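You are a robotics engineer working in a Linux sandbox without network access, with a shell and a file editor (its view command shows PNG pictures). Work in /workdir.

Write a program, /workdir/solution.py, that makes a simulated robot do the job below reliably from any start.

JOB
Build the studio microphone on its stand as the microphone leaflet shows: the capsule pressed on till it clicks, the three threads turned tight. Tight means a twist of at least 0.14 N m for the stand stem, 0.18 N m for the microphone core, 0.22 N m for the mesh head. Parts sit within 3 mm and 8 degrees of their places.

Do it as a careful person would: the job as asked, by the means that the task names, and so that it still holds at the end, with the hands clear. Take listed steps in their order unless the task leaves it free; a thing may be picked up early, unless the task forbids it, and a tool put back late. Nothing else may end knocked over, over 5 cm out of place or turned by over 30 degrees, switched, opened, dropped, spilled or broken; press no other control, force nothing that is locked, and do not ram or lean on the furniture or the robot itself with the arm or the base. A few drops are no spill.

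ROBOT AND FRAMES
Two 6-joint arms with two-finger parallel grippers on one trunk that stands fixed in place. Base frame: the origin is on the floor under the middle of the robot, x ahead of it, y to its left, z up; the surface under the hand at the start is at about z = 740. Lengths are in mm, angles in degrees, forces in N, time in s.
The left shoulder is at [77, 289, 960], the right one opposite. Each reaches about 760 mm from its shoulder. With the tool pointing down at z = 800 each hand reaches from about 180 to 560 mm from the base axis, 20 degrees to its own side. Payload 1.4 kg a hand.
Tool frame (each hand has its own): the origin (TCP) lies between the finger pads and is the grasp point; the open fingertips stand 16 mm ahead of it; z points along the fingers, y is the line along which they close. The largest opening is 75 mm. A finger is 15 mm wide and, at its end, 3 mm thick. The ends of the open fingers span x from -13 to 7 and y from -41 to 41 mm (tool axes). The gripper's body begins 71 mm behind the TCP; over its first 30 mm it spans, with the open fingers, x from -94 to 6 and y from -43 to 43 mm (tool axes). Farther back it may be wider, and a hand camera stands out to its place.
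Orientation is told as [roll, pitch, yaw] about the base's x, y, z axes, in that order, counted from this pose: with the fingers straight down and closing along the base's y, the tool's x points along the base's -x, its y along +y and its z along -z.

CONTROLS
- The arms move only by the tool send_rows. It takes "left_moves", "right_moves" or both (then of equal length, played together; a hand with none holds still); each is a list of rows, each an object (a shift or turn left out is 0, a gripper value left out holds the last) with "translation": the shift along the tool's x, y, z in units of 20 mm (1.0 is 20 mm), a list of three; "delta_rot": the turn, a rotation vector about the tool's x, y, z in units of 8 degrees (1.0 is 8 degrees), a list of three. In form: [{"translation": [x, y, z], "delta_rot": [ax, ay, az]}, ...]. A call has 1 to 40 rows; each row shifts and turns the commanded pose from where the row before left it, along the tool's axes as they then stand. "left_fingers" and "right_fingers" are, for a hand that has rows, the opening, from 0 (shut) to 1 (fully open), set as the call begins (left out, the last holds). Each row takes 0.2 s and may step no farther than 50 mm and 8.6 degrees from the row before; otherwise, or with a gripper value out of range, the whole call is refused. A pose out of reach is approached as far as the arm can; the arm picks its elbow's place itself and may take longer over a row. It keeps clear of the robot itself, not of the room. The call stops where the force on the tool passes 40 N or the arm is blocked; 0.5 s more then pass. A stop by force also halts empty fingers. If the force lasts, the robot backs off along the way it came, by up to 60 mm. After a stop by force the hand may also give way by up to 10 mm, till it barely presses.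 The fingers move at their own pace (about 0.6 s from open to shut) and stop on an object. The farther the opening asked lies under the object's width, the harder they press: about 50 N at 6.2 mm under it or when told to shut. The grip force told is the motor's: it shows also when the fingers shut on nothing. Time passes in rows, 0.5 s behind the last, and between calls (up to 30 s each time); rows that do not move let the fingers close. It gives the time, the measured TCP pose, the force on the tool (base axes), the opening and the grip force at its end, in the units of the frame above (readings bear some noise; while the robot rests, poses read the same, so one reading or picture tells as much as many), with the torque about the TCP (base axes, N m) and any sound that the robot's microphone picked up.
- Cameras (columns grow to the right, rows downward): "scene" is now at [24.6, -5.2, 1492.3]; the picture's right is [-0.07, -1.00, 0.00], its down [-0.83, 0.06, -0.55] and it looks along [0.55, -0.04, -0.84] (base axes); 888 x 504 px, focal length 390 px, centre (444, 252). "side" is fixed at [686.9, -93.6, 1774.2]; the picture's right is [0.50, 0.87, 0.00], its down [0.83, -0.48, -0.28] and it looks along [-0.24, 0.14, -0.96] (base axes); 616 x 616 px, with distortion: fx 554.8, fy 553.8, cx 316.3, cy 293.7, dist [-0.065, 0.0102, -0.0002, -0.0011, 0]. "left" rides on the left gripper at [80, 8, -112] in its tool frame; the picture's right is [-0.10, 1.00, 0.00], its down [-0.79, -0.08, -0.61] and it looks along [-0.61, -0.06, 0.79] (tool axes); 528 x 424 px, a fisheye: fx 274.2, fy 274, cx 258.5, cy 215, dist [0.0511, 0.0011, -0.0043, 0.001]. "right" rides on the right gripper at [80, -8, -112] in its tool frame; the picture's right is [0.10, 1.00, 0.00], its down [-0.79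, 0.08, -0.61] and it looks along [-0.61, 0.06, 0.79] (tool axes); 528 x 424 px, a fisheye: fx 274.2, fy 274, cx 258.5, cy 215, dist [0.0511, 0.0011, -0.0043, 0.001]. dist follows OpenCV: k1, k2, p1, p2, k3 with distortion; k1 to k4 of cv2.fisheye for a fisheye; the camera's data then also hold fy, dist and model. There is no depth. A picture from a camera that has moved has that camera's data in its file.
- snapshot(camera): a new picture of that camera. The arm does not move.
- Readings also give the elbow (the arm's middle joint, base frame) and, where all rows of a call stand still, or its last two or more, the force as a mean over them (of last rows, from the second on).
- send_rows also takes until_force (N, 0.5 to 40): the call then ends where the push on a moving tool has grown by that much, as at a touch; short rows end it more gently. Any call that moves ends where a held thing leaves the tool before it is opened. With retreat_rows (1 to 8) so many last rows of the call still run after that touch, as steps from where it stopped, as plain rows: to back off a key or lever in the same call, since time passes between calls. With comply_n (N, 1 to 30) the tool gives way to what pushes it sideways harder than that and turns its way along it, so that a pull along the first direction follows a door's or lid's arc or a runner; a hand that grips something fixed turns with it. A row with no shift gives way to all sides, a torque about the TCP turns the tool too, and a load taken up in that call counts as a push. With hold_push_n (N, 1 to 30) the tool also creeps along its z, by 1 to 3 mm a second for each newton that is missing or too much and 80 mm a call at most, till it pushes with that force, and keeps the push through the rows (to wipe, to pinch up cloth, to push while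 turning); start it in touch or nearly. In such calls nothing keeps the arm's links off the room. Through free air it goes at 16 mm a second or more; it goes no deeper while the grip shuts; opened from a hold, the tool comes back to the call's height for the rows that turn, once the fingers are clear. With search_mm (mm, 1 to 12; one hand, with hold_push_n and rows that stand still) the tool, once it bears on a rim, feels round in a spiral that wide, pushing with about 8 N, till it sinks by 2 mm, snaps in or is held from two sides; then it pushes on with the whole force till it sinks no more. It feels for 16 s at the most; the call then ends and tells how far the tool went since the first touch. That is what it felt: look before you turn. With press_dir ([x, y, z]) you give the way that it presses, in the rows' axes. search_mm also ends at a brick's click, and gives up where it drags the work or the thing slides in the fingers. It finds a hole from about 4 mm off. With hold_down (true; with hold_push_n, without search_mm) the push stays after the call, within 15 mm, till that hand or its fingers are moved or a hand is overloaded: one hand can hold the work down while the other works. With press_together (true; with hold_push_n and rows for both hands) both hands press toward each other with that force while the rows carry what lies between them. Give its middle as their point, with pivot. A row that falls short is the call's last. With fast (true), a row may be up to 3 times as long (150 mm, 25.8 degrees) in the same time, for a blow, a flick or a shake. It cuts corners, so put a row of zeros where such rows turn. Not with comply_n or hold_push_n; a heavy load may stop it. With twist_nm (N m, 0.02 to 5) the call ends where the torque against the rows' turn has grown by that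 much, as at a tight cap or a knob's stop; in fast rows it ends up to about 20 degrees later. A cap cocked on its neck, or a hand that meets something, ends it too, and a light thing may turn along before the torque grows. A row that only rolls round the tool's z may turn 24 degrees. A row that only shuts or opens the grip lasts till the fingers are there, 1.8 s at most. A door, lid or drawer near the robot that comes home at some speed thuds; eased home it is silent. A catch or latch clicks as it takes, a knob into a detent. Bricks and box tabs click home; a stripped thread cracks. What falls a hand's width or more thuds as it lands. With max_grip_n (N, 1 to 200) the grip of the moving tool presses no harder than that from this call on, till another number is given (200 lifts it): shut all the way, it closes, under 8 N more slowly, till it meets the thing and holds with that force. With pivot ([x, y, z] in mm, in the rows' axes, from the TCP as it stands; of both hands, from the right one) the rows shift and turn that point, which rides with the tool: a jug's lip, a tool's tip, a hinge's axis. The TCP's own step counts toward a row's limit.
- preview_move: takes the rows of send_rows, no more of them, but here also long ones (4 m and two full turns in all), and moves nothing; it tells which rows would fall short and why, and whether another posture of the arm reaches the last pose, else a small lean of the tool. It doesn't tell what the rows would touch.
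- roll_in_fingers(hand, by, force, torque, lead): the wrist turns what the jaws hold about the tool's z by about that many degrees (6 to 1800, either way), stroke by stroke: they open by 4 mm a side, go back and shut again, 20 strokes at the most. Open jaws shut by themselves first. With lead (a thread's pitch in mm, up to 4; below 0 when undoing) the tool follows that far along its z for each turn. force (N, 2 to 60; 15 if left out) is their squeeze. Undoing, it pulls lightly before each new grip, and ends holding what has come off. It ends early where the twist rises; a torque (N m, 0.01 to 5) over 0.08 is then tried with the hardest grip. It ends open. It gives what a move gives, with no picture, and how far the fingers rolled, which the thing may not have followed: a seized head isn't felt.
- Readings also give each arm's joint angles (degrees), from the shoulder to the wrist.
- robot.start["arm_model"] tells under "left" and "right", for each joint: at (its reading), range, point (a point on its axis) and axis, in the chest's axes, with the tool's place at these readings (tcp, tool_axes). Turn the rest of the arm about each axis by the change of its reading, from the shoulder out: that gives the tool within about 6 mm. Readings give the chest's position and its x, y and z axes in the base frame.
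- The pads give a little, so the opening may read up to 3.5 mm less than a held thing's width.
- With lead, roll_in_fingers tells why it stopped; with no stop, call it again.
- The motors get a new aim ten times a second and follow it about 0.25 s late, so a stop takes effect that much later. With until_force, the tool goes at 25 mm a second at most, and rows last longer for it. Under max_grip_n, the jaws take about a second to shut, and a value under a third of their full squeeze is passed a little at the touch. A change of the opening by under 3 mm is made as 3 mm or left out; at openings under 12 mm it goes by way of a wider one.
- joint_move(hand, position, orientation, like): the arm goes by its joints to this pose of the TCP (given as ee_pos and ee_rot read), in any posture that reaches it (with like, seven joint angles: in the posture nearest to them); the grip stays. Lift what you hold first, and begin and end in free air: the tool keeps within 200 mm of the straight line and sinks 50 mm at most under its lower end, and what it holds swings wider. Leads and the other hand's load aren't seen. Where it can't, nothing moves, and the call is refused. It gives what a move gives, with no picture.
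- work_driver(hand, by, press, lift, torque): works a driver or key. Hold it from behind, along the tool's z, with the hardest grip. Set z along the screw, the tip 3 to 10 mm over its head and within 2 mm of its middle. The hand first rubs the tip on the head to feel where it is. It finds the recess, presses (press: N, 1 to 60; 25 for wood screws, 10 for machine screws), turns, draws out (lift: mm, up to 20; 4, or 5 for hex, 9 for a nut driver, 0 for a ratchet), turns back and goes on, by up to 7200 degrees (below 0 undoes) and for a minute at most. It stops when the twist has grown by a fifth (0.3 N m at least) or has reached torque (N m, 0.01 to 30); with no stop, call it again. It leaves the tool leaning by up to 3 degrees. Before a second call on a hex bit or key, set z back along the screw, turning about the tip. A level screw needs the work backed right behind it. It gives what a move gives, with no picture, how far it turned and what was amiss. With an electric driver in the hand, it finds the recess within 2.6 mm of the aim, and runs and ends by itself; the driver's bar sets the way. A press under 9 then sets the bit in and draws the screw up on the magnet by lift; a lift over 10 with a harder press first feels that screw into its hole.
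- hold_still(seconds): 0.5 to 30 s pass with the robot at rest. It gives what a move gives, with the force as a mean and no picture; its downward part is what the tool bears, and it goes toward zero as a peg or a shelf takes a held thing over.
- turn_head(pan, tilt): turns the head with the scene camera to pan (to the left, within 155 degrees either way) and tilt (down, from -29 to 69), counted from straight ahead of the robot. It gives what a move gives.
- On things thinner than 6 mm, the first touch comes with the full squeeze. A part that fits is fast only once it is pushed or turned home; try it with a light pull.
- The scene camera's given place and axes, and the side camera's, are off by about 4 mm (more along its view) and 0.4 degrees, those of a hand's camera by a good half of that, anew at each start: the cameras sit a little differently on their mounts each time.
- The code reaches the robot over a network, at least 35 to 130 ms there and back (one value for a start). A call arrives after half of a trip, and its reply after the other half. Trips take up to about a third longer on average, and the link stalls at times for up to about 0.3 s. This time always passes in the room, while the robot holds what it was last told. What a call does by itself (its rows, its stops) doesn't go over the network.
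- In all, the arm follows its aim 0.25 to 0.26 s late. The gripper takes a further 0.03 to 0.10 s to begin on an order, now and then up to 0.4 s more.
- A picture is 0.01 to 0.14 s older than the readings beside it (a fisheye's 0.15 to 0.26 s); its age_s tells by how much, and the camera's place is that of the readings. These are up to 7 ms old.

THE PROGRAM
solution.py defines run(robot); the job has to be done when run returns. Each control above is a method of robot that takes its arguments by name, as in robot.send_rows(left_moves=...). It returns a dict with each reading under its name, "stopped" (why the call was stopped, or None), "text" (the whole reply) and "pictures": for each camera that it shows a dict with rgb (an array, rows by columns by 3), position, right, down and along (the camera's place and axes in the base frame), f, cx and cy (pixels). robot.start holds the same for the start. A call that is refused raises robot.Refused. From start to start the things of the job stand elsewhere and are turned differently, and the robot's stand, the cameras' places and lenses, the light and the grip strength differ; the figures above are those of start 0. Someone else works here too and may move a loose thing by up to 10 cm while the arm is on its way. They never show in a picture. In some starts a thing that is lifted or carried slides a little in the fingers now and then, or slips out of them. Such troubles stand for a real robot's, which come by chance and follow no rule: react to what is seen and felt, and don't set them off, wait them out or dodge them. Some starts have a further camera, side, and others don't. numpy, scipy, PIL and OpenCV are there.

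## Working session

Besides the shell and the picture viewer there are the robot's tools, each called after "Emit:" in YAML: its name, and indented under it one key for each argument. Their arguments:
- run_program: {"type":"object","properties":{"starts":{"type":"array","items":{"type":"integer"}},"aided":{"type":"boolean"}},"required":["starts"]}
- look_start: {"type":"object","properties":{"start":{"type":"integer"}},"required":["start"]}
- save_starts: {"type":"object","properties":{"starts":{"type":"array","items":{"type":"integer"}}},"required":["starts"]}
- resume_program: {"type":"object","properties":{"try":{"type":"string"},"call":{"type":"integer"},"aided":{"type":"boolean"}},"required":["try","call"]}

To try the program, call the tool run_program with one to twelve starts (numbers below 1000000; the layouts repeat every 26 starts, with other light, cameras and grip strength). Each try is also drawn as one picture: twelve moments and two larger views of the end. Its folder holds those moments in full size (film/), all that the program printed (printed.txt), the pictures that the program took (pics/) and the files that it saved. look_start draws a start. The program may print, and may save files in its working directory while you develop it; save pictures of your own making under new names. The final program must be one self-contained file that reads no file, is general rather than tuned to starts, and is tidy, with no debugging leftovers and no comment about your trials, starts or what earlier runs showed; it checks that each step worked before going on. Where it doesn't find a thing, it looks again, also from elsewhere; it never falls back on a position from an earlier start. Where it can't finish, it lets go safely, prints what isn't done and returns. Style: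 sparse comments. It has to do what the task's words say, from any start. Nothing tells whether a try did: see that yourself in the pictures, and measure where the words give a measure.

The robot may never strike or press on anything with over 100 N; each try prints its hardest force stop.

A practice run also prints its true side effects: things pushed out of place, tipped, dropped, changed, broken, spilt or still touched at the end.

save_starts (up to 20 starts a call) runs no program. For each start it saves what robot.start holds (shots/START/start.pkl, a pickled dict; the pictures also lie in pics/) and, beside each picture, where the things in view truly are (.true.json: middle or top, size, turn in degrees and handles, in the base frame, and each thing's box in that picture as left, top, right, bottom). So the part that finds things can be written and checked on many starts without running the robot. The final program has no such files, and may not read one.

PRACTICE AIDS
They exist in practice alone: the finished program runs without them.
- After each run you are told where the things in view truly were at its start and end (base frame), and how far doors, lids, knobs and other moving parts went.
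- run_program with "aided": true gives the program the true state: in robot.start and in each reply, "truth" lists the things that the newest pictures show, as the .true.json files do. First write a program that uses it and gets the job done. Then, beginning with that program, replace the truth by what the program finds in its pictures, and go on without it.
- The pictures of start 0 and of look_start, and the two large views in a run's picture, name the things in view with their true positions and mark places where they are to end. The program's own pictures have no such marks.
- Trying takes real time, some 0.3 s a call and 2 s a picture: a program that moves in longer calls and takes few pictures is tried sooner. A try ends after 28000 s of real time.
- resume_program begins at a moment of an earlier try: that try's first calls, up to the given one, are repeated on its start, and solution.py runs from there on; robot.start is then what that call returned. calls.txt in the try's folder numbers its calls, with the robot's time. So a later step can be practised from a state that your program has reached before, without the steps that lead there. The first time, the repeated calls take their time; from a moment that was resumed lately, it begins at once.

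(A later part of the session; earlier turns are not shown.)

```bash
cd /workdir; cat src/40_arm.py
```

```text
# ---------------------------------------------------------------- arms

STIFFNESS = np.radians([80, 80, 80, 10, 10, 10])
FRICTION = np.array([0.13, 0.28, 0.16, 0.16, 0.15, 0.17])
LEVERS = np.array([8.0, 8, 7, 4, 3, 2])
FINGER_RIDGE = np.array([[5.8, 3.5, 12], [5.8, 4.2, 7.5], [5.8, 5.3, 0.7], [5.8, 7.7, -12.2], [5.8, 9.5, -17.4],
                         [5.8, 13.7, -27], [5.8, 17.2, -35.8], [5.8, 21.9, -47]])
FINGER_BACK = np.array([[-3, 0.3, 15.2], [-8.1, 0.3, 13.2], [-13.5, 0.3, 7.3], [-21.7, 0.45, -1.6], [-28.7, 0.9, -11],
                        [-36.3, 1.4, -19.9]])
CAMERA_PLACE = np.array([79.5, 7.8, -111.9])
CAMERA_AXES = np.array([[-0.0976, -0.7872, -0.609], [0.9952, -0.0771, -0.0598], [0.0001, -0.6119, 0.791]])


def finger_outline(opening):
    edges = []
    for sign in (1, -1):
        for line, outward in ((FINGER_RIDGE, sign * Y), (FINGER_BACK, Z - 3 * sign * Y)):
            points, tangents = polyline((line + [0, opening / 2, 0]) * [1, sign, 1], 3)
            edges.append((points, tangents, np.tile(unit(outward), (len(points), 1)), np.zeros(len(points), bool)))
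    return joined(edges)


class Calibration:
    """How the hand and its camera truly lie for given readings, as a Kalman filter fed by pictures."""

    OFFSET, ROOT, SAG, MOUNT, LOCAL = slice(0, 6), slice(6, 9), slice(9, 13), slice(13, 19), slice(19, 25)
    SPREAD = np.r_[1, 1, 1, 1.8, 1.8, 2, 7, 7, 5, 0.05, 0.1, 0.3, 0.3, 2.2, 2.2, 2.2, 0.3, 0.3, 0.3,
                   1.0, 1.0, 1.3, 0.25, 0.25, 0.3]
    PLAY = 0.12

    def __init__(self, chain, side):
        self.chain = chain
        self.x = np.zeros(len(self.SPREAD))
        self.x[self.SAG] = 0.02, 0.1, 0.1, 0
        self.P = np.diag(self.SPREAD ** 2)
        self.slack = 0.0
        mirror = np.array([1, 1 if side == "left" else -1, 1])
        axes = mirror[:, None] * CAMERA_AXES * [mirror[1], 1, 1]
        self.nominal_mount = pose(Rotation.from_matrix(axes).as_matrix(), CAMERA_PLACE * mirror)

    def _bend(self, q, x):
        bend = x[..., self.OFFSET].copy() + 0 * q
        bend[..., 0] -= self.slack
        bend[..., 1:5] += x[..., self.SAG] * self.chain.gravity(q)
        return bend

    def tool(self, q, x=None):
        x = self.x if x is None else x
        return nudge(shift(x[..., self.ROOT]) @ self.chain.tool(q + self._bend(q, x)), x[..., self.LOCAL])

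    def joints(self, T):
        """The readings at which the tool truly has the poses T."""
        true = self.chain.joints(shift(-self.x[self.ROOT]) @ nudge(T, -self.x[self.LOCAL]))
        return true - self._bend(np.nan_to_num(true) - self.x[self.OFFSET], self.x)

    def mount(self, x=None):
        return nudge(self.nominal_mount, (self.x if x is None else x)[..., self.MOUNT])

    def displace(self, step):
        self.x[self.LOCAL][:3] += step

    def moved(self, change):
        self.slack = np.clip(self.slack + change[0], -self.PLAY, self.PLAY)
        keep = np.ones(len(self.x))
        keep[self.LOCAL] = np.exp(-norm(change) / 40 - 0.02)
        self.x *= keep
        self.P = self.P * np.outer(keep, keep) + np.diag((1 - keep ** 2) * self.SPREAD ** 2)

    def _learn(self, view, camera, locate, least, loose=()):
        view.T = camera(self.x)
        J = step_between(view.T, camera(self.x + 0.01 * np.eye(len(self.x)))).T / 0.01
        before = np.diag(np.r_[np.zeros(6), loose] ** 2)
        before[:6, :6] = J @ self.P @ J.T
        step, after, matched, is_loose = locate(before)
        good = matched.sum() >= least and step @ np.linalg.solve(before, step) < 40
        if good:
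            gain = self.P @ J.T @ np.linalg.inv(before[:6, :6])
            self.x = self.x + gain @ step[:6]
            self.P = self.P - gain @ (before - after)[:6, :6] @ gain.T
        view.T = camera(self.x)
        return (step[6:], np.sqrt(np.trace(after[6:, 6:])), (matched & is_loose).sum()) if good else None

    def learn_mount(self, view, opening):
        return self._learn(view, self.mount, lambda spread: view.locate(
            lambda: finger_outline(opening), -view.bright, -np.inf, spread), 45)

    def learn_place(self, view, q, board, base, doubt):
        """Learns from the board's edges. Gives the base's shift, the doubt left and its edges matched, or None."""
        return self._learn(view, lambda x: self.tool(q, x) @ self.mount(x),
                           lambda spread: locate_on_board(view, board, base, spread), 30, [doubt, doubt])


class Arm:
    """One arm with its hand. Poses handed in and out are true ones; the calibration stands between."""

    def __init__(self, robot, side):
        self.robot, self.side = robot, side
        self.chain = Chain(robot.start, side)
        self.model = Calibration(self.chain, side)
        self.q, self.drag, self.shut, self.part, self.grip = None, np.zeros(6), False, None, None
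        self.read(robot.start)
        self.command = self.q.copy()

    def read(self, reply):
        side = self.side
        R = Rotation.from_euler("xyz", reply[side + "_ee_rot"], degrees=True).as_matrix() @ TOOL_DOWN
        q = self.chain.joints(pose(R, reply[side + "_ee_pos"]))
        if self.q is not None:
            self.model.moved(q - self.q)
        self.q, self.reply, self.opening = q, reply, reply[side + "_gripper_width"]

    @property
    def pose(self):
        return self.model.tool(self.q)

    @property
    def held_pose(self):
        return self.pose @ self.grip.H

    def run(self, commands, opening=None, **options):
        """Plays joint commands, one a row."""
        commands = np.array(commands)
        if np.isnan(commands).any():
            raise Trouble("a pose is out of reach")
        if opening is not None:
            options[self.side + "_fingers"] = float(np.clip(opening / 75, 0, 1))
        for first in range(0, len(commands), 40):
            chunk = np.vstack([self.command, commands[first:first + 40]])
            poses = self.chain.tool(chunk)
            steps = inverse(poses[:-1]) @ poses[1:]
            rows = [{"translation": (D[:3, 3] / 20).tolist(), "delta_rot": (turn_vector(D[:3, :3]) / 8).tolist()}
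                    for D in steps]
            self.read(self.robot.send_rows(**{self.side + "_moves": rows}, **options))
            self.command = chunk[-1]
            for change in np.diff(chunk, axis=0):
                self.drag = np.clip(self.drag + change, -FRICTION, FRICTION)
            if self.reply["stopped"] or any(key.startswith(self.side + " hand out of reach") for key in self.reply):
                self.command = self.q.copy()
                raise Trouble("the %s hand was stopped: %s" % (self.side, self.reply["stopped"] or "out of reach"))
            if self.part is not None and not self.spans(self.grip.width):
                raise Trouble("the %s slipped in the fingers" % self.part.name)

    def spans(self, width):
        return max(width - 5.5, 1.5) < self.opening < width + 2.5

    def go_by_joints(self, position):
        """Goes to a place in free air, tool down; the robot's command is then known exactly."""
        self.read(self.robot.joint_move(hand=self.side, position=position, orientation=[0, 0, 0]))
        self.command = self.chain.joints(pose(TOOL_DOWN, position))

    def follow(self, waypoints, speed=1.0):
        """Moves through joint waypoints, easing in and out and lingering at corners."""
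        q = np.vstack([self.command, waypoints])
        if np.isnan(q).any():
            raise Trouble("a pose is out of reach")
        q = np.vstack([np.linspace(a, b, int(np.abs(b - a).max()) + 2) for a, b in zip(q, q[1:])])
        poses = self.chain.tool(q)
        steps = step_between(poses[:-1], poses[1:])
        cost = np.max([norm(steps[:, :3]) / 38, norm(steps[:, 3:]) / 7.5, np.abs(np.diff(q, axis=0)).max(1) / 9], 0)
        if len(q) > 3:
            ways = unit(np.diff(q, axis=0) * LEVERS)
            cost[1:-1] += (cost[1:-1] < 1e-9) * (1 - dot(ways[:-2], ways[2:])) * speed * (norm(q[-1] - q[0]) > 5)
        time = np.r_[0, np.cumsum(cost / speed + 1e-9)]
        n = int(np.ceil(time[-1] + min(2, 2 * time[-1])))
        pace = np.minimum(1, np.minimum(np.arange(1, n + 1), np.arange(n, 0, -1)) / 2.9)
        at = np.cumsum(pace) / pace.sum() * time[-1]
        rows = np.array([np.interp(at, time, joint) for joint in q.T]).T
        self.run(np.vstack([rows, rows[-1], rows[-1]]))

    def line(self, target, speed=1.0):
        self.follow(self.model.joints(straight(self.pose, target)), speed)

    def advance(self, change, speed=0.5):
        """Moves the joints by these angles from where they are, past their friction."""
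        self.follow([self.command + change + np.sign(change) * FRICTION - (change != 0) * self.drag], speed)

    def settle(self, target, within=0.6, rounds=5, tip=np.eye(4)):
        """Trims the command till the readings show the tip at its target; the wrist takes the finest steps."""
        for _ in range(rounds):
            miss = step_between(self.pose @ tip, target @ tip)
            if norm(miss[:2]) < within and abs(miss[2]) < 0.5 + within and norm(miss[3:]) < 1:
                break
            change = self.model.joints(target) - self.q
            J = step_between(self.pose @ tip, self.model.tool(self.q + 0.01 * np.eye(6)[3:]) @ tip).T / 0.01
            weights = np.array([1, 1, 0.3, 0.3, 0.3, 0.3])
            fine = np.linalg.lstsq(J * weights[:, None], miss * weights, rcond=None)[0]
            left = miss - J @ fine
            if norm(left[:2]) < within / 2 and abs(left[2]) < 0.4 + within and norm(left[3:]) < 0.9:
                change = np.r_[0, 0, 0, fine]
            self.advance(np.where(np.abs(change) * LEVERS > within / 4, change, 0))

    def lean(self, q, force, torque=(0, 0, 0)):
        """The lead of the command with which the tool exerts this force (N) and torque (N m)."""
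        return self.chain.jacobian(q).T @ np.r_[np.degrees(force) / 1000, torque] / STIFFNESS

    def effort(self):
        """The likeliest force and torque that the tool exerts, from how far the joints trail their command."""
        A = self.chain.jacobian(self.q).T * np.r_[np.degrees([1e-3] * 3), 1, 1, 1]
        usual, noise = np.diag([3, 3, 5, 0.12, 0.12, 0.6]) ** 2, np.diag(0.2 * STIFFNESS) ** 2
        trail = self.command - self.q - self.drag
        return usual @ A.T @ np.linalg.solve(A @ usual @ A.T + noise, STIFFNESS * trail)

    def fingers(self, opening):
        if abs(opening - self.opening) > 3:
            self.run([self.command] * (2 + int(abs(opening - self.opening) / 15)), opening)

    def squeeze(self, force, width):
        self.shut = True
        self.run([self.command] * 6, 0, max_grip_n=force)
        if not self.spans(width):
            raise Trouble("a grip on %.0f mm closed to %.0f mm" % (width, self.opening))

    def take(self, part, grip):
        H = inverse(self.pose) @ part.pose
        self.squeeze(part.squeeze, grip.width)
        self.part, self.grip = part, squared(H, grip)
        part.pose, part.held = None, True

    def release(self):
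        """Stops pushing, then opens the fingers a little."""
        part, self.part, self.shut = self.part, None, False
        if part is not None:
            part.held = False
        self.follow([self.q], 0.5)
        self.fingers(min(75, self.opening + 2 * MARGIN + 1.5))

    def snapshot(self):
        return View(self.robot.snapshot(camera=self.side)["pictures"][self.side])

    def gap(self, q, solids, opening=None):
        """Clearance of the forearm and the hand at the joint angles q (n, 6): as it is, or empty and so far open."""
        balls = hand_balls(self.opening if opening is None else opening)
        if opening is None and self.part is not None:
            balls = np.vstack([balls, np.pad(carry(self.grip.H, self.part.points), [(0, 0), (0, 1)])])
        shoulder, elbow, fourth, centre, _ = self.chain.links(q)
        T, motor = self.model.tool(q), self.chain.motor(q)
        links = np.stack([fourth, (2 * fourth + elbow) / 3, (centre + 2 * motor) / 3, motor], 1)
        upper = shoulder[:, None] + np.linspace(-0.2, 1, 7)[:, None] * (elbow - shoulder)[:, None]
        own = norm(upper - carry(T, [CAMERA_PLACE * [1, 0, 1]])).min(1) - 88
        return np.min([clearance(carry(T, balls[:, :3]), balls[:, 3], solids),
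                       clearance(links, np.array([55.0, 55, 44, 44]), solids), np.where(own < 0, own, np.inf)], 0)

    def solids(self):
        """The arm as it stands, for the other one to keep clear of."""
        shoulder, elbow, fourth, centre, _ = self.chain.links(self.q)
        T, half = self.pose, self.opening / 2
        load = [] if self.part is None else self.part.solids(self.held_pose, 10)
        return [rod(shoulder, elbow, 45), rod(elbow, fourth, 50), rod(fourth, centre, 40),
                rod(centre, self.chain.motor(self.q), 35),
                box(T, [-94, -48, -200], [8, 48, -56], 10), box(T, [8, -20, -140], [105, 20, -95], 10),
                box(T, [-65, -half - 22, -56], [7, half + 22, -20], 10),
                box(T, [-32, -half - 8, -20], [7, half + 8, 16], 10)] + load

    def _raised(self, q):
        """Postures that lift the hand from q, drawing it back or tipping it up where the arm is too short."""
        T, found = self.model.tool(q), []
        back, tip = grid(np.arange(0, 161, 20.0), np.arange(0, 41, 5.0))
        order = np.argsort(back + 3 * tip)
        steps = np.c_[-np.outer(back, heading(q[0])), -np.outer(tip, heading(q[0] + 90))][order]
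        for up, drawn in ((25, 0), (50, 0), (90, 0), (150, 20), (220, 60), (40, 50), (120, 130), (260, 160)):
            options = self.model.joints(nudge(T, steps + np.r_[up * Z - drawn * heading(q[0]), 0, 0, 0]))
            found += list(options[self.chain.room(options) > 2][:1])
        return found

    def route(self, goal, solids):
        """Joint waypoints that lead to goal clear of the solids: the shortest way through a few drawn postures."""
        ends = np.array([self.q, goal])
        tight = self.gap(ends, solids)

        def free(q, margin):
            away = norm((q[:, None] - ends) * LEVERS)
            return self.gap(q, solids) > np.minimum(margin, (tight - 0.7 + away / 6).min(1))

        draw = np.random.default_rng(0)
        seeds = np.array(self._raised(self.q) + self._raised(goal) + list(ends))
        share = draw.random((500, 1))
        drawn = share * draw.choice(seeds, 500) + (1 - share) * draw.choice(seeds, 500)
        drawn += draw.normal(size=(500, 6)) * [4, 12, 10, 14, 10, 10] - [0, 8, 0, 8, 0, 0]
        drawn = drawn[self.chain.room(drawn) > 3]
        for margin in (28, 15, 5):
            nodes = np.vstack([ends, seeds[:-2][free(seeds[:-2], margin)], drawn[free(drawn, margin + 8)][:70]])
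            lengths, sound = norm((nodes[:, None] - nodes) * LEVERS) + 30, set()
            for _ in range(250):
                before = dijkstra(lengths, indices=1, return_predecessors=True)[1]
                if before[0] < 0:
                    break
                path = [0]
                while path[-1] != 1:
                    path.append(before[path[-1]])
                for a, b in set(zip(path, path[1:])) - sound:
                    if free(np.linspace(nodes[a], nodes[b], int(lengths[a, b] / 5)), margin).all():
                        sound.add((a, b))
                    else:
                        lengths[a, b] = lengths[b, a] = np.inf
                if sound.issuperset(zip(path, path[1:])):
                    return nodes[path[1:]]
        raise Trouble("the %s hand has no free way" % self.side)

    def way_out(self, T, height, solids):
        """Joint waypoints, from T on, that raise the hand within the plane of its pads as far as it can go."""
        closing, best = T[:3, 1], np.zeros((0, 6))
        up, home = (unit(way - dot(way, closing) * closing) for way in (Z, unit((self.chain.root - T[:3, 3]) * [1, 1, 0])))
        back = unit(-T[:3, 2] + dot(T[:3, 2], up) * up)
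        share = np.linspace(0, 1, int(height / 3) + 2)[:, None]
        for tip, aside in itertools.product((0, 8, -8, 18, -18), (0 * up, 0.3 * home, 0.5 * back, 0.7 * home, 1.2 * back)):
            q = self.model.joints(nudge(T, share * np.r_[height * (up + aside), tip * closing]))
            q = q[np.minimum.accumulate(self.chain.room(q)) > 0.5]
            gaps = self.gap(q, solids)
            q = q[np.minimum.accumulate(gaps) > np.minimum(gaps[:1], 6) - 1]
            best = q if len(q) > len(best) else best
            if len(best) == len(share):
                break
        if not len(best):
            raise Trouble("a pose is out of reach")
        return best

    def vantage(self, point, distance, solids, screens, shun=None, rise=52):
        """Joint angles for a look at point past the screens, and its cost; across the sight from shun, if given."""
        side, up, low, far = grid(np.arange(0, 360, 15.0), np.arange(5, 81, 10.0), np.array([-10.0, 2, 14, 26]),
                                  np.array([1, 1.25, 1.6, 2.1]))
        sight = aim(side, 90 - up)[..., 2]
        R = aim(side, 90 - up + low - 37.7)
        q = self.model.joints(pose(R, point - (distance * far)[:, None] * sight - R @ self.model.mount()[:3, 3]))
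        cost = norm(q - self.q) / 150 + np.abs(up - rise) / 25 + np.abs(low - 12) / 25 + 2.5 * np.log(far)
        cost += np.maximum(0, 1 - self.chain.room(q) / 15)
        if shun is not None:
            cost += 4 * np.cos(np.radians(side - bearing(point - shun))) ** 2
        keep = np.flatnonzero(self.chain.room(q) > 4)
        keep = keep[self.gap(q[keep], solids) > 18]
        if not len(keep):
            return None, np.inf
        rays = point - (np.linspace(0.12, 1, 36) * distance * far[keep, None])[..., None] * sight[keep, None]
        free = clearance(rays, np.zeros(36), [screen._replace(pad=0) for screen in screens])
        cost = cost[keep] + np.clip(14 - free, 0, 20) / 3
        return q[keep[cost.argmin()]], cost.min()
```

```bash
cd /workdir; cat src/70_steps.py
```

```text
# ---------------------------------------------------------------- assembly

# The twist (N m, as reckoned from the wrist's give) at which a thread is tight with some to spare.
TIGHT = 0.38
# Where to aim, off the seen axis, on each try to enter a part.
PECKS = np.vstack([np.zeros((2, 3)), 1.3 * heading(np.arange(0, 360, 90.0))])


def combinations(*values):
    return np.c_[tuple(grid(*values))].astype(float)


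# How a part may have slid between the pads, and how it may have stuck on the stand.
SLIPS = combinations(np.arange(-12, 13, 1.5), [0], np.arange(-12, 13, 1.5), [0], np.arange(-24, 25, 4), [0])
TILTS = np.arange(-16, 17, 4)


class Assembly(Bench):
    """The steps of the leaflet."""

    def seat_costs(self, part, grips, height, rise):
        """For each arm, grip and spin, how awkward it is to hold the part at this height over its seat."""
        layout, T = self.layout, self.layout.seat(part, height)
        below = [solid for other in layout.stack() if other is not part for solid in other.solids()]
        costs = np.array([reach_costs(arm, part, T[None], grips, self.solids(part), layout.board, rise)[0] for arm in self.arms])
        return costs + np.array([[0 if shuts_freely(part, T, grip, below) else np.inf] for grip in grips])

    def entry_costs(self, part, grips):
        unseen = np.array([[3 * (not -5 < grip.lean < 65 and part is not self.layout.shield)] for grip in grips])
        return self.seat_costs(part, grips, part.play, part.over + 10 - part.play) + unseen

    def offset(self, part, T):
        """How far the part at T is off its seat's axis, how high over the seat, and how much it tilts."""
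        T = inverse(self.layout.seat(part)) @ T
        return norm(T[:2, 3]), T[2, 3], angle_between(T[:3, 2], Z)

    def attend(self, arm, part, height):
        """Brings the other hand's camera to where it sees the joint from the side."""
        helper, layout = self.other(arm), self.layout
        screens = layout.solids(*layout.stack()) + arm.solids()
        helper.fingers(70)
        self.face(helper, layout.seat(part, height)[:3, 3], 170, screens, carry(arm.pose, [CAMERA_PLACE])[0], 25)

    def watch(self, hands, part, T):
        """Pictures from these hands, each lined up on the edges where the part at T enters."""
        layout, views = self.layout, [self.look(hand) for hand in hands]
        below = [other for other in layout.stack() if other is not part]
        for hand, view in zip(hands, views):
            hand.model.displace(anchor(view, below, part.solids(T), layout.seat(part, part.entry)[:3, 3]))
            weigh_looks(view, layout.board, [])
        return views, [solid for other in below for solid in other.solids()]

    def gauge(self, arm):
        """Sees how the held part stands to the stack, and corrects the grip by that."""
        part = arm.part
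        views, below = self.watch([arm, self.other(arm)], part, arm.held_pose)
        spread = np.array([2, 1, 2, 0.7, 3, 0.7 * (part is self.layout.shield)])
        side = np.cross(arm.pose[:3, 1], arm.held_pose[:3, 2])
        find = fit_free(views, part, arm.pose @ squared(arm.grip.H, arm.grip).H, side, below, spread, SLIPS)
        if find.edges < 0.35:
            raise Trouble("the %s doesn't show in the hand as it should" % part.name)
        H = inverse(arm.pose) @ find.pose
        arm.grip = squared(H, arm.grip)._replace(H=H)
        return find.pose

    def inspect(self, arm, part):
        """Sees how the part sits on the stand. Gives its height over the seat and its tilt."""
        self.attend(arm, part, part.height / 2)
        views, below = self.watch([arm, self.other(arm)], part, part.pose)
        far = combinations([0], [0], np.arange(-1, part.over + 3), TILTS, TILTS, [0])
        find = fit_free(views, part, self.layout.seat(part), X, below, np.array([0.7, 0.7, 3, 2, 2, 0]), far)
        if find.edges < 0.35 or find.colour < -1:
            part.pose, part.fitted = None, False
            raise Trouble("the %s is not on the stand" % part.name)
        part.pose = find.pose
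        return self.offset(part, find.pose)[1:]

    def line_up(self, arm, aim):
        """Brings the held part to the pose aim, by sight."""
        for _ in range(4):
            seen = self.gauge(arm)
            T = tool_like(arm.part, aim, arm.grip.H, arm.pose)
            way = arm.model.joints(straight(arm.pose, T))
            if arm.chain.room(way).min() < 0.5 or arm.gap(way, self.obstacles(arm), arm.opening).min() < 0:
                raise Trouble("the %s can't be lined up in this grip" % arm.part.name)
            if norm(seen[:3, 3] - aim[:3, 3]) > 4:
                arm.follow(way + arm.command - arm.q, 0.4)
            arm.settle(T, 0.5, tip=arm.grip.H)
            if norm(seen[:3, 3] - aim[:3, 3]) < 2.5:
                break

    def lower(self, arm, aside, force):
        """Lets the held part down till it rests, or bears this force."""
        part, lead, push = arm.part, arm.command - arm.q - arm.drag, 0.0
        height = self.offset(part, arm.held_pose)[1]
        while height > part.play + 0.5 and push <= force:
            step = 3 if height > part.entry - 6 else 7
            aim = shift(aside) @ self.layout.seat(part, max(height - step, part.play - 1.2))
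            q = arm.model.joints(tool_like(part, aim, arm.grip.H, arm.pose))
            arm.follow([q + lead + np.clip(q - arm.q, -FRICTION, FRICTION) + arm.lean(q, -push * Z)], 0.3)
            last, height = height, self.offset(part, arm.held_pose)[1]
            push = push + 1.5 if last - height < 0.8 else max(0, push - 0.75)

    def leave(self, arm):
        """Lets go of the part on the stand."""
        part = arm.part
        part.pose, part.fitted, part.doubt = self.layout.seat(part, part.play), True, 0
        arm.release()
        self.rise(arm, 50)

    def put_on(self, part):
        """Fetches the part and sets it on the stand. Gives the arm, which then hovers over it."""
        layout = self.layout
        arm = self.fetch(part, self.entry_costs(part, grips_of(part)).min(-1))
        spin = part.spins[self.entry_costs(part, [arm.grip])[self.arms.index(arm), 0].argmin()]
        self.hover(arm, tool_for(layout.seat(part, part.over + 8), spin, arm.grip.H), 10)
        self.attend(arm, part, part.entry)
        for aside in PECKS:
            self.line_up(arm, shift(aside) @ layout.seat(part, part.entry + 4))
            self.lower(arm, aside, 1.5 if part.height < 15 else 4.5)
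            off, height, tilt = self.offset(part, self.gauge(arm))
            if height < max(part.play + 1.5, part.entry - 4) and off < 2.5:
                self.leave(arm)
                return arm
            arm.line(lifted(arm.pose, part.entry + 6 - height), 0.3)
        raise Trouble("the %s doesn't enter" % part.name)

    def regrips(self, part, height):
        """Upright grips on the part as it sits on the stand, and their costs for each arm and spin."""
        grips = [grip for grip in grips_of(part) if -5 < grip.lean < 65]
        costs = self.seat_costs(part, grips, height, 0) + np.array([[grip.cost] for grip in grips])
        if not np.isfinite(costs.min()):
            raise Trouble("no hand reaches the %s on the stand" % part.name)
        return grips, costs

    def reach(self, arm, part, grip, T):
        """Brings the open fingers round the part on the stand."""
        arm.fingers(grip.width + 2 * MARGIN)
        self.hover(arm, T, 60)
        self.watch([arm], part, part.pose)
        self.descend(arm, T, 60)

    def stroke(self, arm, way):
        """Turns along the joint angles way, pressing lightly, till it is tight. Gives how many of them it passed."""
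        at, twist = 0, 0
        while at < len(way) - 1 and twist < TIGHT:
            last, at = at, min(len(way) - 1, at + (3 if twist < 0.2 else 1))
            arm.run([q + arm.lean(q, -3 * Z) for q in way[last + 1:at + 1]])
            twist = -arm.effort()[5]
        return at, twist >= TIGHT

    def screw(self, arm, part):
        """Turns the part, grip by grip, till it is tight twice running, and checks that it is down."""
        grips, costs = self.regrips(part, 2)
        spans = strokes(costs)
        costs = 300 / (spans + 1) + np.array([[grip.cost + abs(grip.lean - 10) / 25] for grip in grips])
        hand, index, spin = np.unravel_index(costs.argmin(), costs.shape)
        arm, grip = self.arms[hand], grips[index]
        tools = tool_for(self.layout.seat(part, 2), part.spins[spin] - np.arange(5, spans[hand, index, spin] - 4, 5), grip.H)
        if len(tools) < 6:
            raise Trouble("no hand has room to turn the %s" % part.name)
        at, turned, tight = len(tools) // 2, 0, 0
        self.reach(arm, part, grip, tools[at])
        while tight < 2 and turned < 1700:
            way = arm.model.joints(tools)
            arm.follow(way[at::-1])
            arm.settle(tools[0], 1, 1)
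            arm.squeeze(min(45, 1100 / grip.width), grip.width)
            at, stopped = self.stroke(arm, way)
            arm.release()
            turned, tight = turned + 5 * at, stopped * (1 + tight * (at < 9))
        self.rise(arm, 60)
        height, tilt = self.inspect(arm, part)
        if tight < 2 or height > 2.2 or tilt > 5:
            raise Trouble("the %s is not screwed down tight" % part.name)

    def press(self, arm, part):
        """Presses the part down, harder each time, till it clicks."""
        grips, costs = self.regrips(part, part.play)
        tools = tool_for(self.layout.seat(part, part.play), part.spins, np.array([grip.H for grip in grips])[:, None])
        for hand, index, spin in np.argwhere(np.isfinite(costs)):
            arm = self.arms[hand]
            q = arm.model.joints(tools[index, spin])
            lead = arm.lean(q, -36 * Z)
            costs[hand, index, spin] += norm(lead) / 10 + max(0, 5 - arm.chain.room(q + lead))
        hand, index, spin = np.unravel_index(costs.argmin(), costs.shape)
        arm, clicked = self.arms[hand], False
        self.reach(arm, part, grips[index], tools[index, spin])
        arm.squeeze(45, grips[index].width)
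        rest, ramp = arm.q, np.interp(np.arange(1, 24), [0, 10, 13, 21], [0, 1, 1, 0])
        for force in (22, 28, 33):
            with suppress(Trouble):
                arm.run(rest + np.outer(ramp, arm.lean(rest, -force * Z)))
            clicked = any(sound in str(arm.reply.get("heard")) for sound in ("snap", "click"))
            if clicked or arm.reply["stopped"]:
                break
        arm.release()
        self.rise(arm, 50)
        height, tilt = self.inspect(arm, part)
        if not clicked and height > 0.6:
            raise Trouble("the %s didn't click" % part.name)

    def seat_down(self, arm, part):
        """Sees that a loose-fitting part is down. Where it is cocked, the pads square it and it slides on."""
        for attempt in range(5):
            height, tilt = self.inspect(arm, part)
            if height < 2 and tilt < 5:
                return
            height = max(0, self.offset(part, shift(part.middle() - part.height / 2 * Z))[1])
            grips, costs = self.regrips(part, height)
            lean = bearing(part.pose[:3, 2] @ self.layout.seat(part)[:3, :3]) + 45 * (attempt > 1) * attempt
            costs = costs + 3 * np.cos(np.radians(part.spins - lean)) ** 2
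            hand, index, spin = np.unravel_index(costs.argmin(), costs.shape)
            arm, T = self.arms[hand], self.layout.seat(part, height)
            self.reach(arm, part, grips[index], tool_for(T, part.spins[spin], grips[index].H))
            part.pose, part.fitted = T, False
            arm.take(part, grips[index])
            self.lower(arm, np.zeros(3), 1.5 * (1 + attempt))
            self.leave(arm)
        raise Trouble("the %s doesn't go down" % part.name)

    def let_go(self, arm):
        """Leaves a held part on the stand if it has entered, and else on the board; then clears the hand."""
        part, layout = arm.part, self.layout
        if part is not None and arm.opening > 1.5:
            arm.grip = arm.grip._replace(width=arm.opening)
            off, height, _ = self.offset(part, arm.held_pose)
            if off < 4 and height < part.entry - 2:
                return self.leave(arm)
            self.rise(arm, 30)
            return self.put_down(arm, resting_places(part, layout.board, self.solids(), [arm]))
        if arm.shut:
            arm.release()
        self.rise(arm, 50)

    def withdraw(self):
        for arm in self.arms:
            if np.abs(arm.q - arm.chain.joints(pose(TOOL_DOWN, PARK[arm.side]))).max() > 3 or arm.part is not None:
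                with suppress(Trouble):
                    self.let_go(arm)
        for arm in self.arms:
            self.park(arm)

    def fit(self, part, finish):
        """One step of the leaflet, with several tries."""
        self.failed = []
        for _ in range(4):
            try:
                finish(self.arms[0] if part.fitted else self.put_on(part), part)
                part.pose = self.layout.seat(part)
                return
            except Trouble as trouble:
                print("Trying again:", trouble)
                self.withdraw()
        raise Trouble("the %s could not be fitted" % part.name)

    def build(self, done):
        self.begin()
        steps = self.screw, self.seat_down, self.screw, self.seat_down, self.seat_down, self.press, self.screw, self.seat_down
        for part, finish in zip(self.layout.parts, steps):
            if done:
                self.survey()
            self.fit(part, finish)
            done.append(part.name)


def run(robot):
    job, done = Assembly(robot), []
    try:
        job.build(done)
    except (Trouble, robot.Refused) as trouble:
        print("Not done: %s. Still to fit: %s." % (trouble, ", ".join(p.name for p in make_parts()[1 + len(done):])))
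    else:
        print("The microphone is built.")
    if job.layout is not None:
        with suppress(Trouble, robot.Refused):
            job.withdraw()
```

```bash
cd /workdir; cat src/60_bench.py src/50_grasp.py
```

```text
# ---------------------------------------------------------------- the bench

PARK = {"left": [280, 450, 1000], "right": [280, -450, 1000]}
# Spots of the board's frame that each hand looks at to search the bench. The first two serve for its calibration.
SWEEP = {"left": [(0, 170, 400), (0, 0, 300), (0, 400, 300), (190, 330, 300), (190, 80, 300), (-110, 200, 280)],
         "right": [(0, -170, 400), (0, 0, 300), (190, -200, 300), (-110, -150, 280)]}


class Bench:
    """The two arms at the layout: they look, find parts, pick them up and put them down."""

    def __init__(self, robot):
        self.robot, self.arms = robot, [Arm(robot, side) for side in PARK]
        self.layout, self.head, self.whites, self.failed = None, None, {}, []

    def other(self, arm):
        return self.arms[arm is self.arms[0]]

    def solids(self, *without):
        return self.layout.solids(*without) + keep_out(self.layout.board)

    def obstacles(self, arm):
        return floors(self.layout.board) + self.solids() + self.other(arm).solids()

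    def begin(self):
        for arm in self.arms:
            arm.go_by_joints(PARK[arm.side])
        for pan, tilt in ((0, 58), (8, 52), (-8, 64)):
            self.robot.turn_head(pan=pan, tilt=tilt)
            view = self.head_view()
            board = find_board(view)
            if board is not None:
                break
        else:
            raise Trouble("the work board is not to be seen")
        self.layout, self.head = Layout(board), view.T
        self.survey()
        self.sweep(2)
        for part in self.layout.loose():
            if part.pose is None:
                self.layout.seek(part, [])

    def head_view(self):
        return View(self.robot.snapshot(camera="scene")["pictures"]["scene"])

    def balance(self, view, camera):
        white = board_colour(view, self.layout.board)
        view.white = self.whites[camera] = self.whites.get(camera, view.log.mean()) if white is None else white

    def survey(self):
        for arm in self.arms:
            self.park(arm)
        view = self.head_view()
        view.T = self.head
        self.balance(view, "scene")
        self.layout.survey(view)

    def sweep(self, count=None, rise=52):
        for arm in self.arms:
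            for x, y, distance in SWEEP[arm.side][:count]:
                spot = carry(self.layout.board, [[x, y, 0]])[0]
                if self.face(arm, spot, distance, self.layout.solids(self.layout.base), rise=rise):
                    self.layout.note(self.look(arm))
            self.park(arm)

    def look(self, arm):
        """A picture from the hand, which also trims the arm's calibration and the base's place."""
        view, layout, base = arm.snapshot(), self.layout, self.layout.base
        if arm.opening > 20 and arm.part is None:
            arm.model.learn_mount(view, arm.opening)
        view.T, view.screens = arm.pose @ arm.model.mount(), self.other(arm).solids()
        for hand in self.arms:
            for piece in hand_pieces(hand.opening):
                view.shade(view.covered, carry(hand.pose, piece), 2)
        hands = view.covered.copy()
        load = [] if arm.part is None else arm.part.solids(arm.held_pose)
        for solid in layout.solids(base) + base.solids()[1:] + view.screens + load:
            view.shade(view.covered, corners(solid), 4)
        found = arm.model.learn_place(view, arm.q, layout.board, base.pose[:3, 3], base.doubt)
        if found is not None and found[2] > 15:
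            layout.move_stack(shift([*found[0], 0]))
            base.doubt = max(0.5, found[1])
        self.balance(view, arm.side)
        view.covered = hands
        return view

    def travel(self, arm, goal):
        arm.follow(arm.route(goal, self.obstacles(arm)))

    def face(self, arm, point, distance, screens, shun=None, rise=52):
        """Brings the hand's camera to where it sees the point. False where there is no such place."""
        goal = arm.vantage(point, distance, self.obstacles(arm), screens, shun, rise)[0]
        if goal is not None:
            self.travel(arm, goal)
        return goal is not None

    def park(self, arm):
        goal = arm.chain.joints(pose(TOOL_DOWN, PARK[arm.side]))
        if np.abs(arm.q - goal).max() > 3:
            self.travel(arm, goal)
            arm.go_by_joints(PARK[arm.side])

    def hover(self, arm, T, height):
        """Travels to where the way in to the tool pose T begins."""
        self.park(self.other(arm))
        self.travel(arm, arm.way_out(T, height, self.obstacles(arm))[-1])

    def rise(self, arm, height=45):
        arm.follow(arm.way_out(arm.pose, height, self.obstacles(arm)), 0.5)

    def descend(self, arm, T, height=45):
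        """Goes the way in to the tool pose T, with a halt to trim the aim."""
        way = arm.way_out(T, height, self.obstacles(arm))[::-1]
        if len(way) > 5:
            arm.follow(way[:-3], 0.6)
            arm.settle(arm.model.tool(way[-4]), 1.0, 2)
        arm.follow(way[-3:] + arm.command - arm.q, 0.4)
        arm.settle(T, 0.8, 3)

    def close_view(self, part, shun=None):
        """A picture of the part's believed place from the hand that gets the best one."""
        point, screens = part.middle(), self.layout.solids(part)
        distance, solids = max(210, 2 * part.height), floors(self.layout.board) + self.solids()
        arm = min(self.arms, key=lambda arm: arm.vantage(point, distance, solids, screens, shun)[1]
                  + norm(point - arm.chain.root) / 150)
        self.park(self.other(arm))
        if not self.face(arm, point, distance, screens, shun):
            raise Trouble("no hand gets a look at the %s" % part.name)
        return self.look(arm)

    def find(self, part):
        """Makes sure of a loose part's pose by a close look, searching ever wider for it."""
        shunned = []
        for attempt in range(5):
            if part.pose is None:
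                self.survey()
            if part.pose is None or clashes(part, part.pose, shunned):
                self.sweep(rise=(52, 70, 35)[attempt % 3])
                self.layout.seek(part, shunned)
            if part.pose is not None:
                if self.layout.confirm(part, self.close_view(part)):
                    return
                shunned, part.pose = part.solids() + shunned * (attempt % 3 < 2), None
        raise Trouble("the %s is not to be found" % part.name)

    def pick(self, part, move):
        """Picks the part up as planned. False where a last look shows it elsewhere."""
        arm, part.pose = move.arm, move.start
        T = tool_for(part.pose, move.spin, move.grip.H)
        arm.fingers(move.grip.width + 2 * MARGIN)
        self.hover(arm, T, 45)
        if not self.layout.confirm(part, self.look(arm)):
            part.pose = None
            self.find(part)
            return False
        if norm(part.middle() - part.middle(move.start)) > 3 or angle_between(part.pose[:3, 2], move.start[:3, 2]) > 6:
            return False
        self.failed.append(move)
        self.descend(arm, tool_like(part, part.pose, move.grip.H, T))
        self.layout.views = []
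        arm.take(part, move.grip)
        self.rise(arm)
        self.failed.pop()
        return True

    def put_down(self, arm, targets):
        """Lays or stands the held part at the handiest of these poses."""
        part = arm.part
        costs = reach_costs(arm, part, targets, [arm.grip], self.solids(), self.layout.board)[:, 0]
        if not np.isfinite(costs.min()):
            raise Trouble("there is no place to put the %s down" % part.name)
        target, spin = divmod(costs.argmin(), len(part.spins))
        T = tool_for(targets[target], part.spins[spin], arm.grip.H)
        self.hover(arm, T, 40)
        self.look(arm)
        self.descend(arm, lifted(T, -0.5), 40)
        arm.release()
        part.pose, part.doubt = targets[target], 2
        self.rise(arm)

    def fetch(self, part, finish):
        """Gets the part into a grip that finish, a cost for arms and grips, allows. Gives the arm."""
        self.find(part)
        for _ in range(8):
            move = plan_move(part, grips_of(part), self.arms, finish, self.layout.board, self.solids(part), self.failed)
            if self.pick(part, move):
                if move.target is None:
                    return move.arm
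                self.put_down(move.arm, move.target[None])
                self.find(part)
        raise Trouble("the %s could not be picked up" % part.name)


# ---------------------------------------------------------------- choosing grips

# H is the part's pose in the tool's frame, lean its tilt there, cost what the grip's weakness costs.
Grip = namedtuple("Grip", "H lean width cost")
Move = namedtuple("Move", "arm grip start spin target")
REGRIP_COST = 1.5


@cache
def grips_of(part):
    """Grips across the part's walls; the part leans in the plane of the pads."""
    grips = []
    for band, lean in itertools.product(part.bands, np.arange(-130, 131, 10.0)):
        R = about(Y, 180 + lean)
        inward, up = -R[:, 0], R[:, 2]
        wall = np.arange(band.low + 0.5, band.high)
        corner = np.array([PAD_FRONT if lean >= 0 else -8, 0, 16])
        hand, fingers = hand_balls(2 * band.radius + 2 * MARGIN), hand_balls(2 * band.radius + 2.5)
        found = []
        for low, offset in itertools.product(np.arange(band.low - 14, band.high, 2.0), np.arange(-12, 13, 2.0)):
            H = pose(R @ about(Z, band.spin), corner + offset * inward - low * up)
            line = H[:3, 3] + wall[:, None] * up + np.outer([-2, 0, 2], inward)[:, None]
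            touch = ((line[..., 0] > -9) & (line[..., 0] < 6.5) & (line[..., 2] > -12) & (line[..., 2] < 15.5)).sum(1).min()
            lever = abs(low + 8 - part.height / 2) * min(part.radius, 22) / 2000
            found.append((low, offset, H, 3 * max(0, 1 - touch / 18) ** 2 + lever if touch >= 4 else np.inf))
        for _, group in itertools.groupby(found, lambda grip: (grip[0] + 4) // max(2, min(part.height // 7, 12))):
            _, _, H, cost = min(group, key=lambda grip: grip[3] + 0.02 * abs(grip[1]))
            if (np.isfinite(cost) and clearance(hand[None, :, :3], hand[:, 3], part.solids(H))[0] > 2
                    and clearance(fingers[None, :, :3], fingers[:, 3], part.solids(H))[0] > 1):
                grips.append(Grip(H, lean, 2 * band.radius, cost))
    return grips


def squared(H, grip):
    """The pose H in the tool's frame, once the pads have closed on the part as in grip."""
    lean = np.degrees(np.arctan2(-H[0, 2], -H[2, 2]))
    return grip._replace(H=pose(about(Y, lean - grip.lean) @ grip.H[:3, :3], H[:3, 3] * [1, 0, 1]), lean=lean)


def tool_for(T, spin, H):
    return T @ pose(about(Z, spin)) @ inverse(H)


def tool_like(part, T, H, old):
    """The tool pose that has the part at T in the grip H and closes most nearly as old does."""
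    spin = bearing(old[:3, 1] @ T[:3, :3]) - bearing(Y @ H[:3, :3])
    return tool_for(T, spin * (len(part.spins) > 1), H)


def lifted(T, height):
    """Tool poses raised within the plane of the pads."""
    closing = T[..., :3, 1]
    return shift(np.asarray(height)[..., None] * unit(Z - closing[..., 2:] * closing)) @ T


def posture_cost(arm, T, solids, floors, opening, rise):
    """How awkward it is to have the tool at the poses T (n, 4, 4) and to rise from there."""
    cost = np.full(len(T), np.inf)
    balls = hand_balls(opening)
    at = np.flatnonzero((T[:, 2, :3] @ balls[:, :3].T - balls[:, 3]).min(1) + T[:, 2, 3] > TABLE_Z)
    at = at[arm.chain.room(arm.chain.joints(T[at])) > -5]
    q = arm.model.joints(T[at])
    room = np.minimum(arm.chain.room(q), arm.chain.room(arm.model.joints(lifted(T[at], rise))))
    at, q, room = at[room > 2], q[room > 2], room[room > 2]
    low = clearance(carry(T[at], balls[:, :3]), balls[:, 3], floors)
    at, q, room, low = (values[low > 0.6] for values in (at, q, room, low))
    gap = arm.gap(q, solids, opening)
    cost[at] = np.where(gap > 0.5, 2 * np.maximum(0, 1 - room / 15) ** 2 + 2 * np.maximum(0, 1 - gap / 12) ** 2
                        + 0.7 * np.maximum(0, 1 - low / 4) + 2 * T[at, 2, 1] ** 2
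                        + (q[:, 4] / 110) ** 2 + (q[:, 5] / 200) ** 2, np.inf)
    return cost


def reach_costs(arm, part, poses, grips, solids, board, rise=30):
    """The cost for each pose of the part, each grip and each spin about the part's axis."""
    costs = np.empty((len(poses), len(grips), len(part.spins)))
    widths = np.array([grip.width for grip in grips])
    for width in np.unique(widths):
        H = np.array([grip.H for grip in grips if grip.width == width])
        T = poses[:, None, None] @ tool_for(pose(), part.spins, H[:, None])
        costs[:, widths == width] = posture_cost(arm, T.reshape(-1, 4, 4), solids, floors(board), width + 2 * MARGIN,
                                                 rise).reshape(T.shape[:3])
    return costs


def shuts_freely(part, T, grip, solids):
    """Whether the fingers can close on the part at T without meeting these solids."""
    balls = hand_balls(grip.width)
    return clearance(carry(tool_for(T, 0, grip.H), balls[:, :3])[None], balls[:, 3], solids)[0] > 0.5


def strokes(costs, limit=3.5):
    """For each spin, through how many degrees the hand can turn clockwise from there."""
    free, left = costs < limit, np.zeros(costs.shape)
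    for _ in range(costs.shape[-1]):
        left = np.where(free & np.roll(free, 1, -1), np.roll(left, 1, -1) + 360 / costs.shape[-1], 0)
    return left


def resting_places(part, board, solids, arms):
    """Poses, upright and lying, at free spots of the board within easy reach."""
    size = part.size
    x, y = grid(*[np.arange(size + 8 - half, half - size - 7, 10.0) for half in BOARD_HALF])
    spots = carry(board, np.c_[x, y, 0 * x + 12])
    free = clearance(spots[:, None], np.zeros(1), solids, size + 45) - size
    cost = np.min([np.abs(norm(spots[:, :2] - arm.chain.root[:2]) - 330) for arm in arms], 0) / 4 - free
    cost[free < 12] = np.inf
    poses = []
    while np.isfinite(cost.min()) and len(poses) < 8:
        spot = spots[cost.argmin()]
        cost[norm(spots - spot) < 75] = np.inf
        axes = np.vstack([Z, heading(np.arange(0, 360, 45.0))]) if part.height > 15 else Z[None]
        poses.append(part.rest(part.around(spot, axes), board))
    return np.vstack(poses) if poses else np.zeros((0, 4, 4))


def plan_move(part, grips, arms, finish, board, solids, shunned=()):
    """The next move of the part: straight to its place (target None), or to a resting place for a better grip.

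    finish gives, for each arm and grip, the cost of putting the part in its place.
    """
    weak = np.array([grip.cost for grip in grips])
    poses = np.array([part.pose] + [part.flipped(part.pose)] * part.either_way)
    picks = np.array([reach_costs(arm, part, poses, grips, solids, board) for arm in arms])
    tried = [[sum(move.arm is arm and abs(move.grip.lean - grip.lean) < 15 for move in shunned) for grip in grips]
             for arm in arms]
    start = picks.min((1, 3)) + weak + tried
    total, targets = (start + finish)[None], [None]
    if total.min() > 2 * REGRIP_COST:
        places = resting_places(part, board, solids, arms)
        there = np.stack([reach_costs(arm, part, places, grips, solids, board).min(-1) for arm in arms], 1)
        left = (there + weak + finish).min((1, 2)) + REGRIP_COST
        for _ in range(2):
            onward = np.minimum(finish, (there + left[:, None, None]).min(0, initial=np.inf))
            left = (there + weak + onward).min((1, 2)) + REGRIP_COST
        total, targets = np.vstack([total, start + there + left[:, None, None]]), targets + list(places)
    if not np.isfinite(total.min()):
        raise Trouble("no grip on the %s leads to its place" % part.name)
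    target, arm, grip = np.unravel_index(total.argmin(), total.shape)
    way, spin = divmod(picks[arm, :, grip].argmin(), len(part.spins))
    return Move(arms[arm], grips[grip], poses[way], part.spins[spin], targets[target])
```

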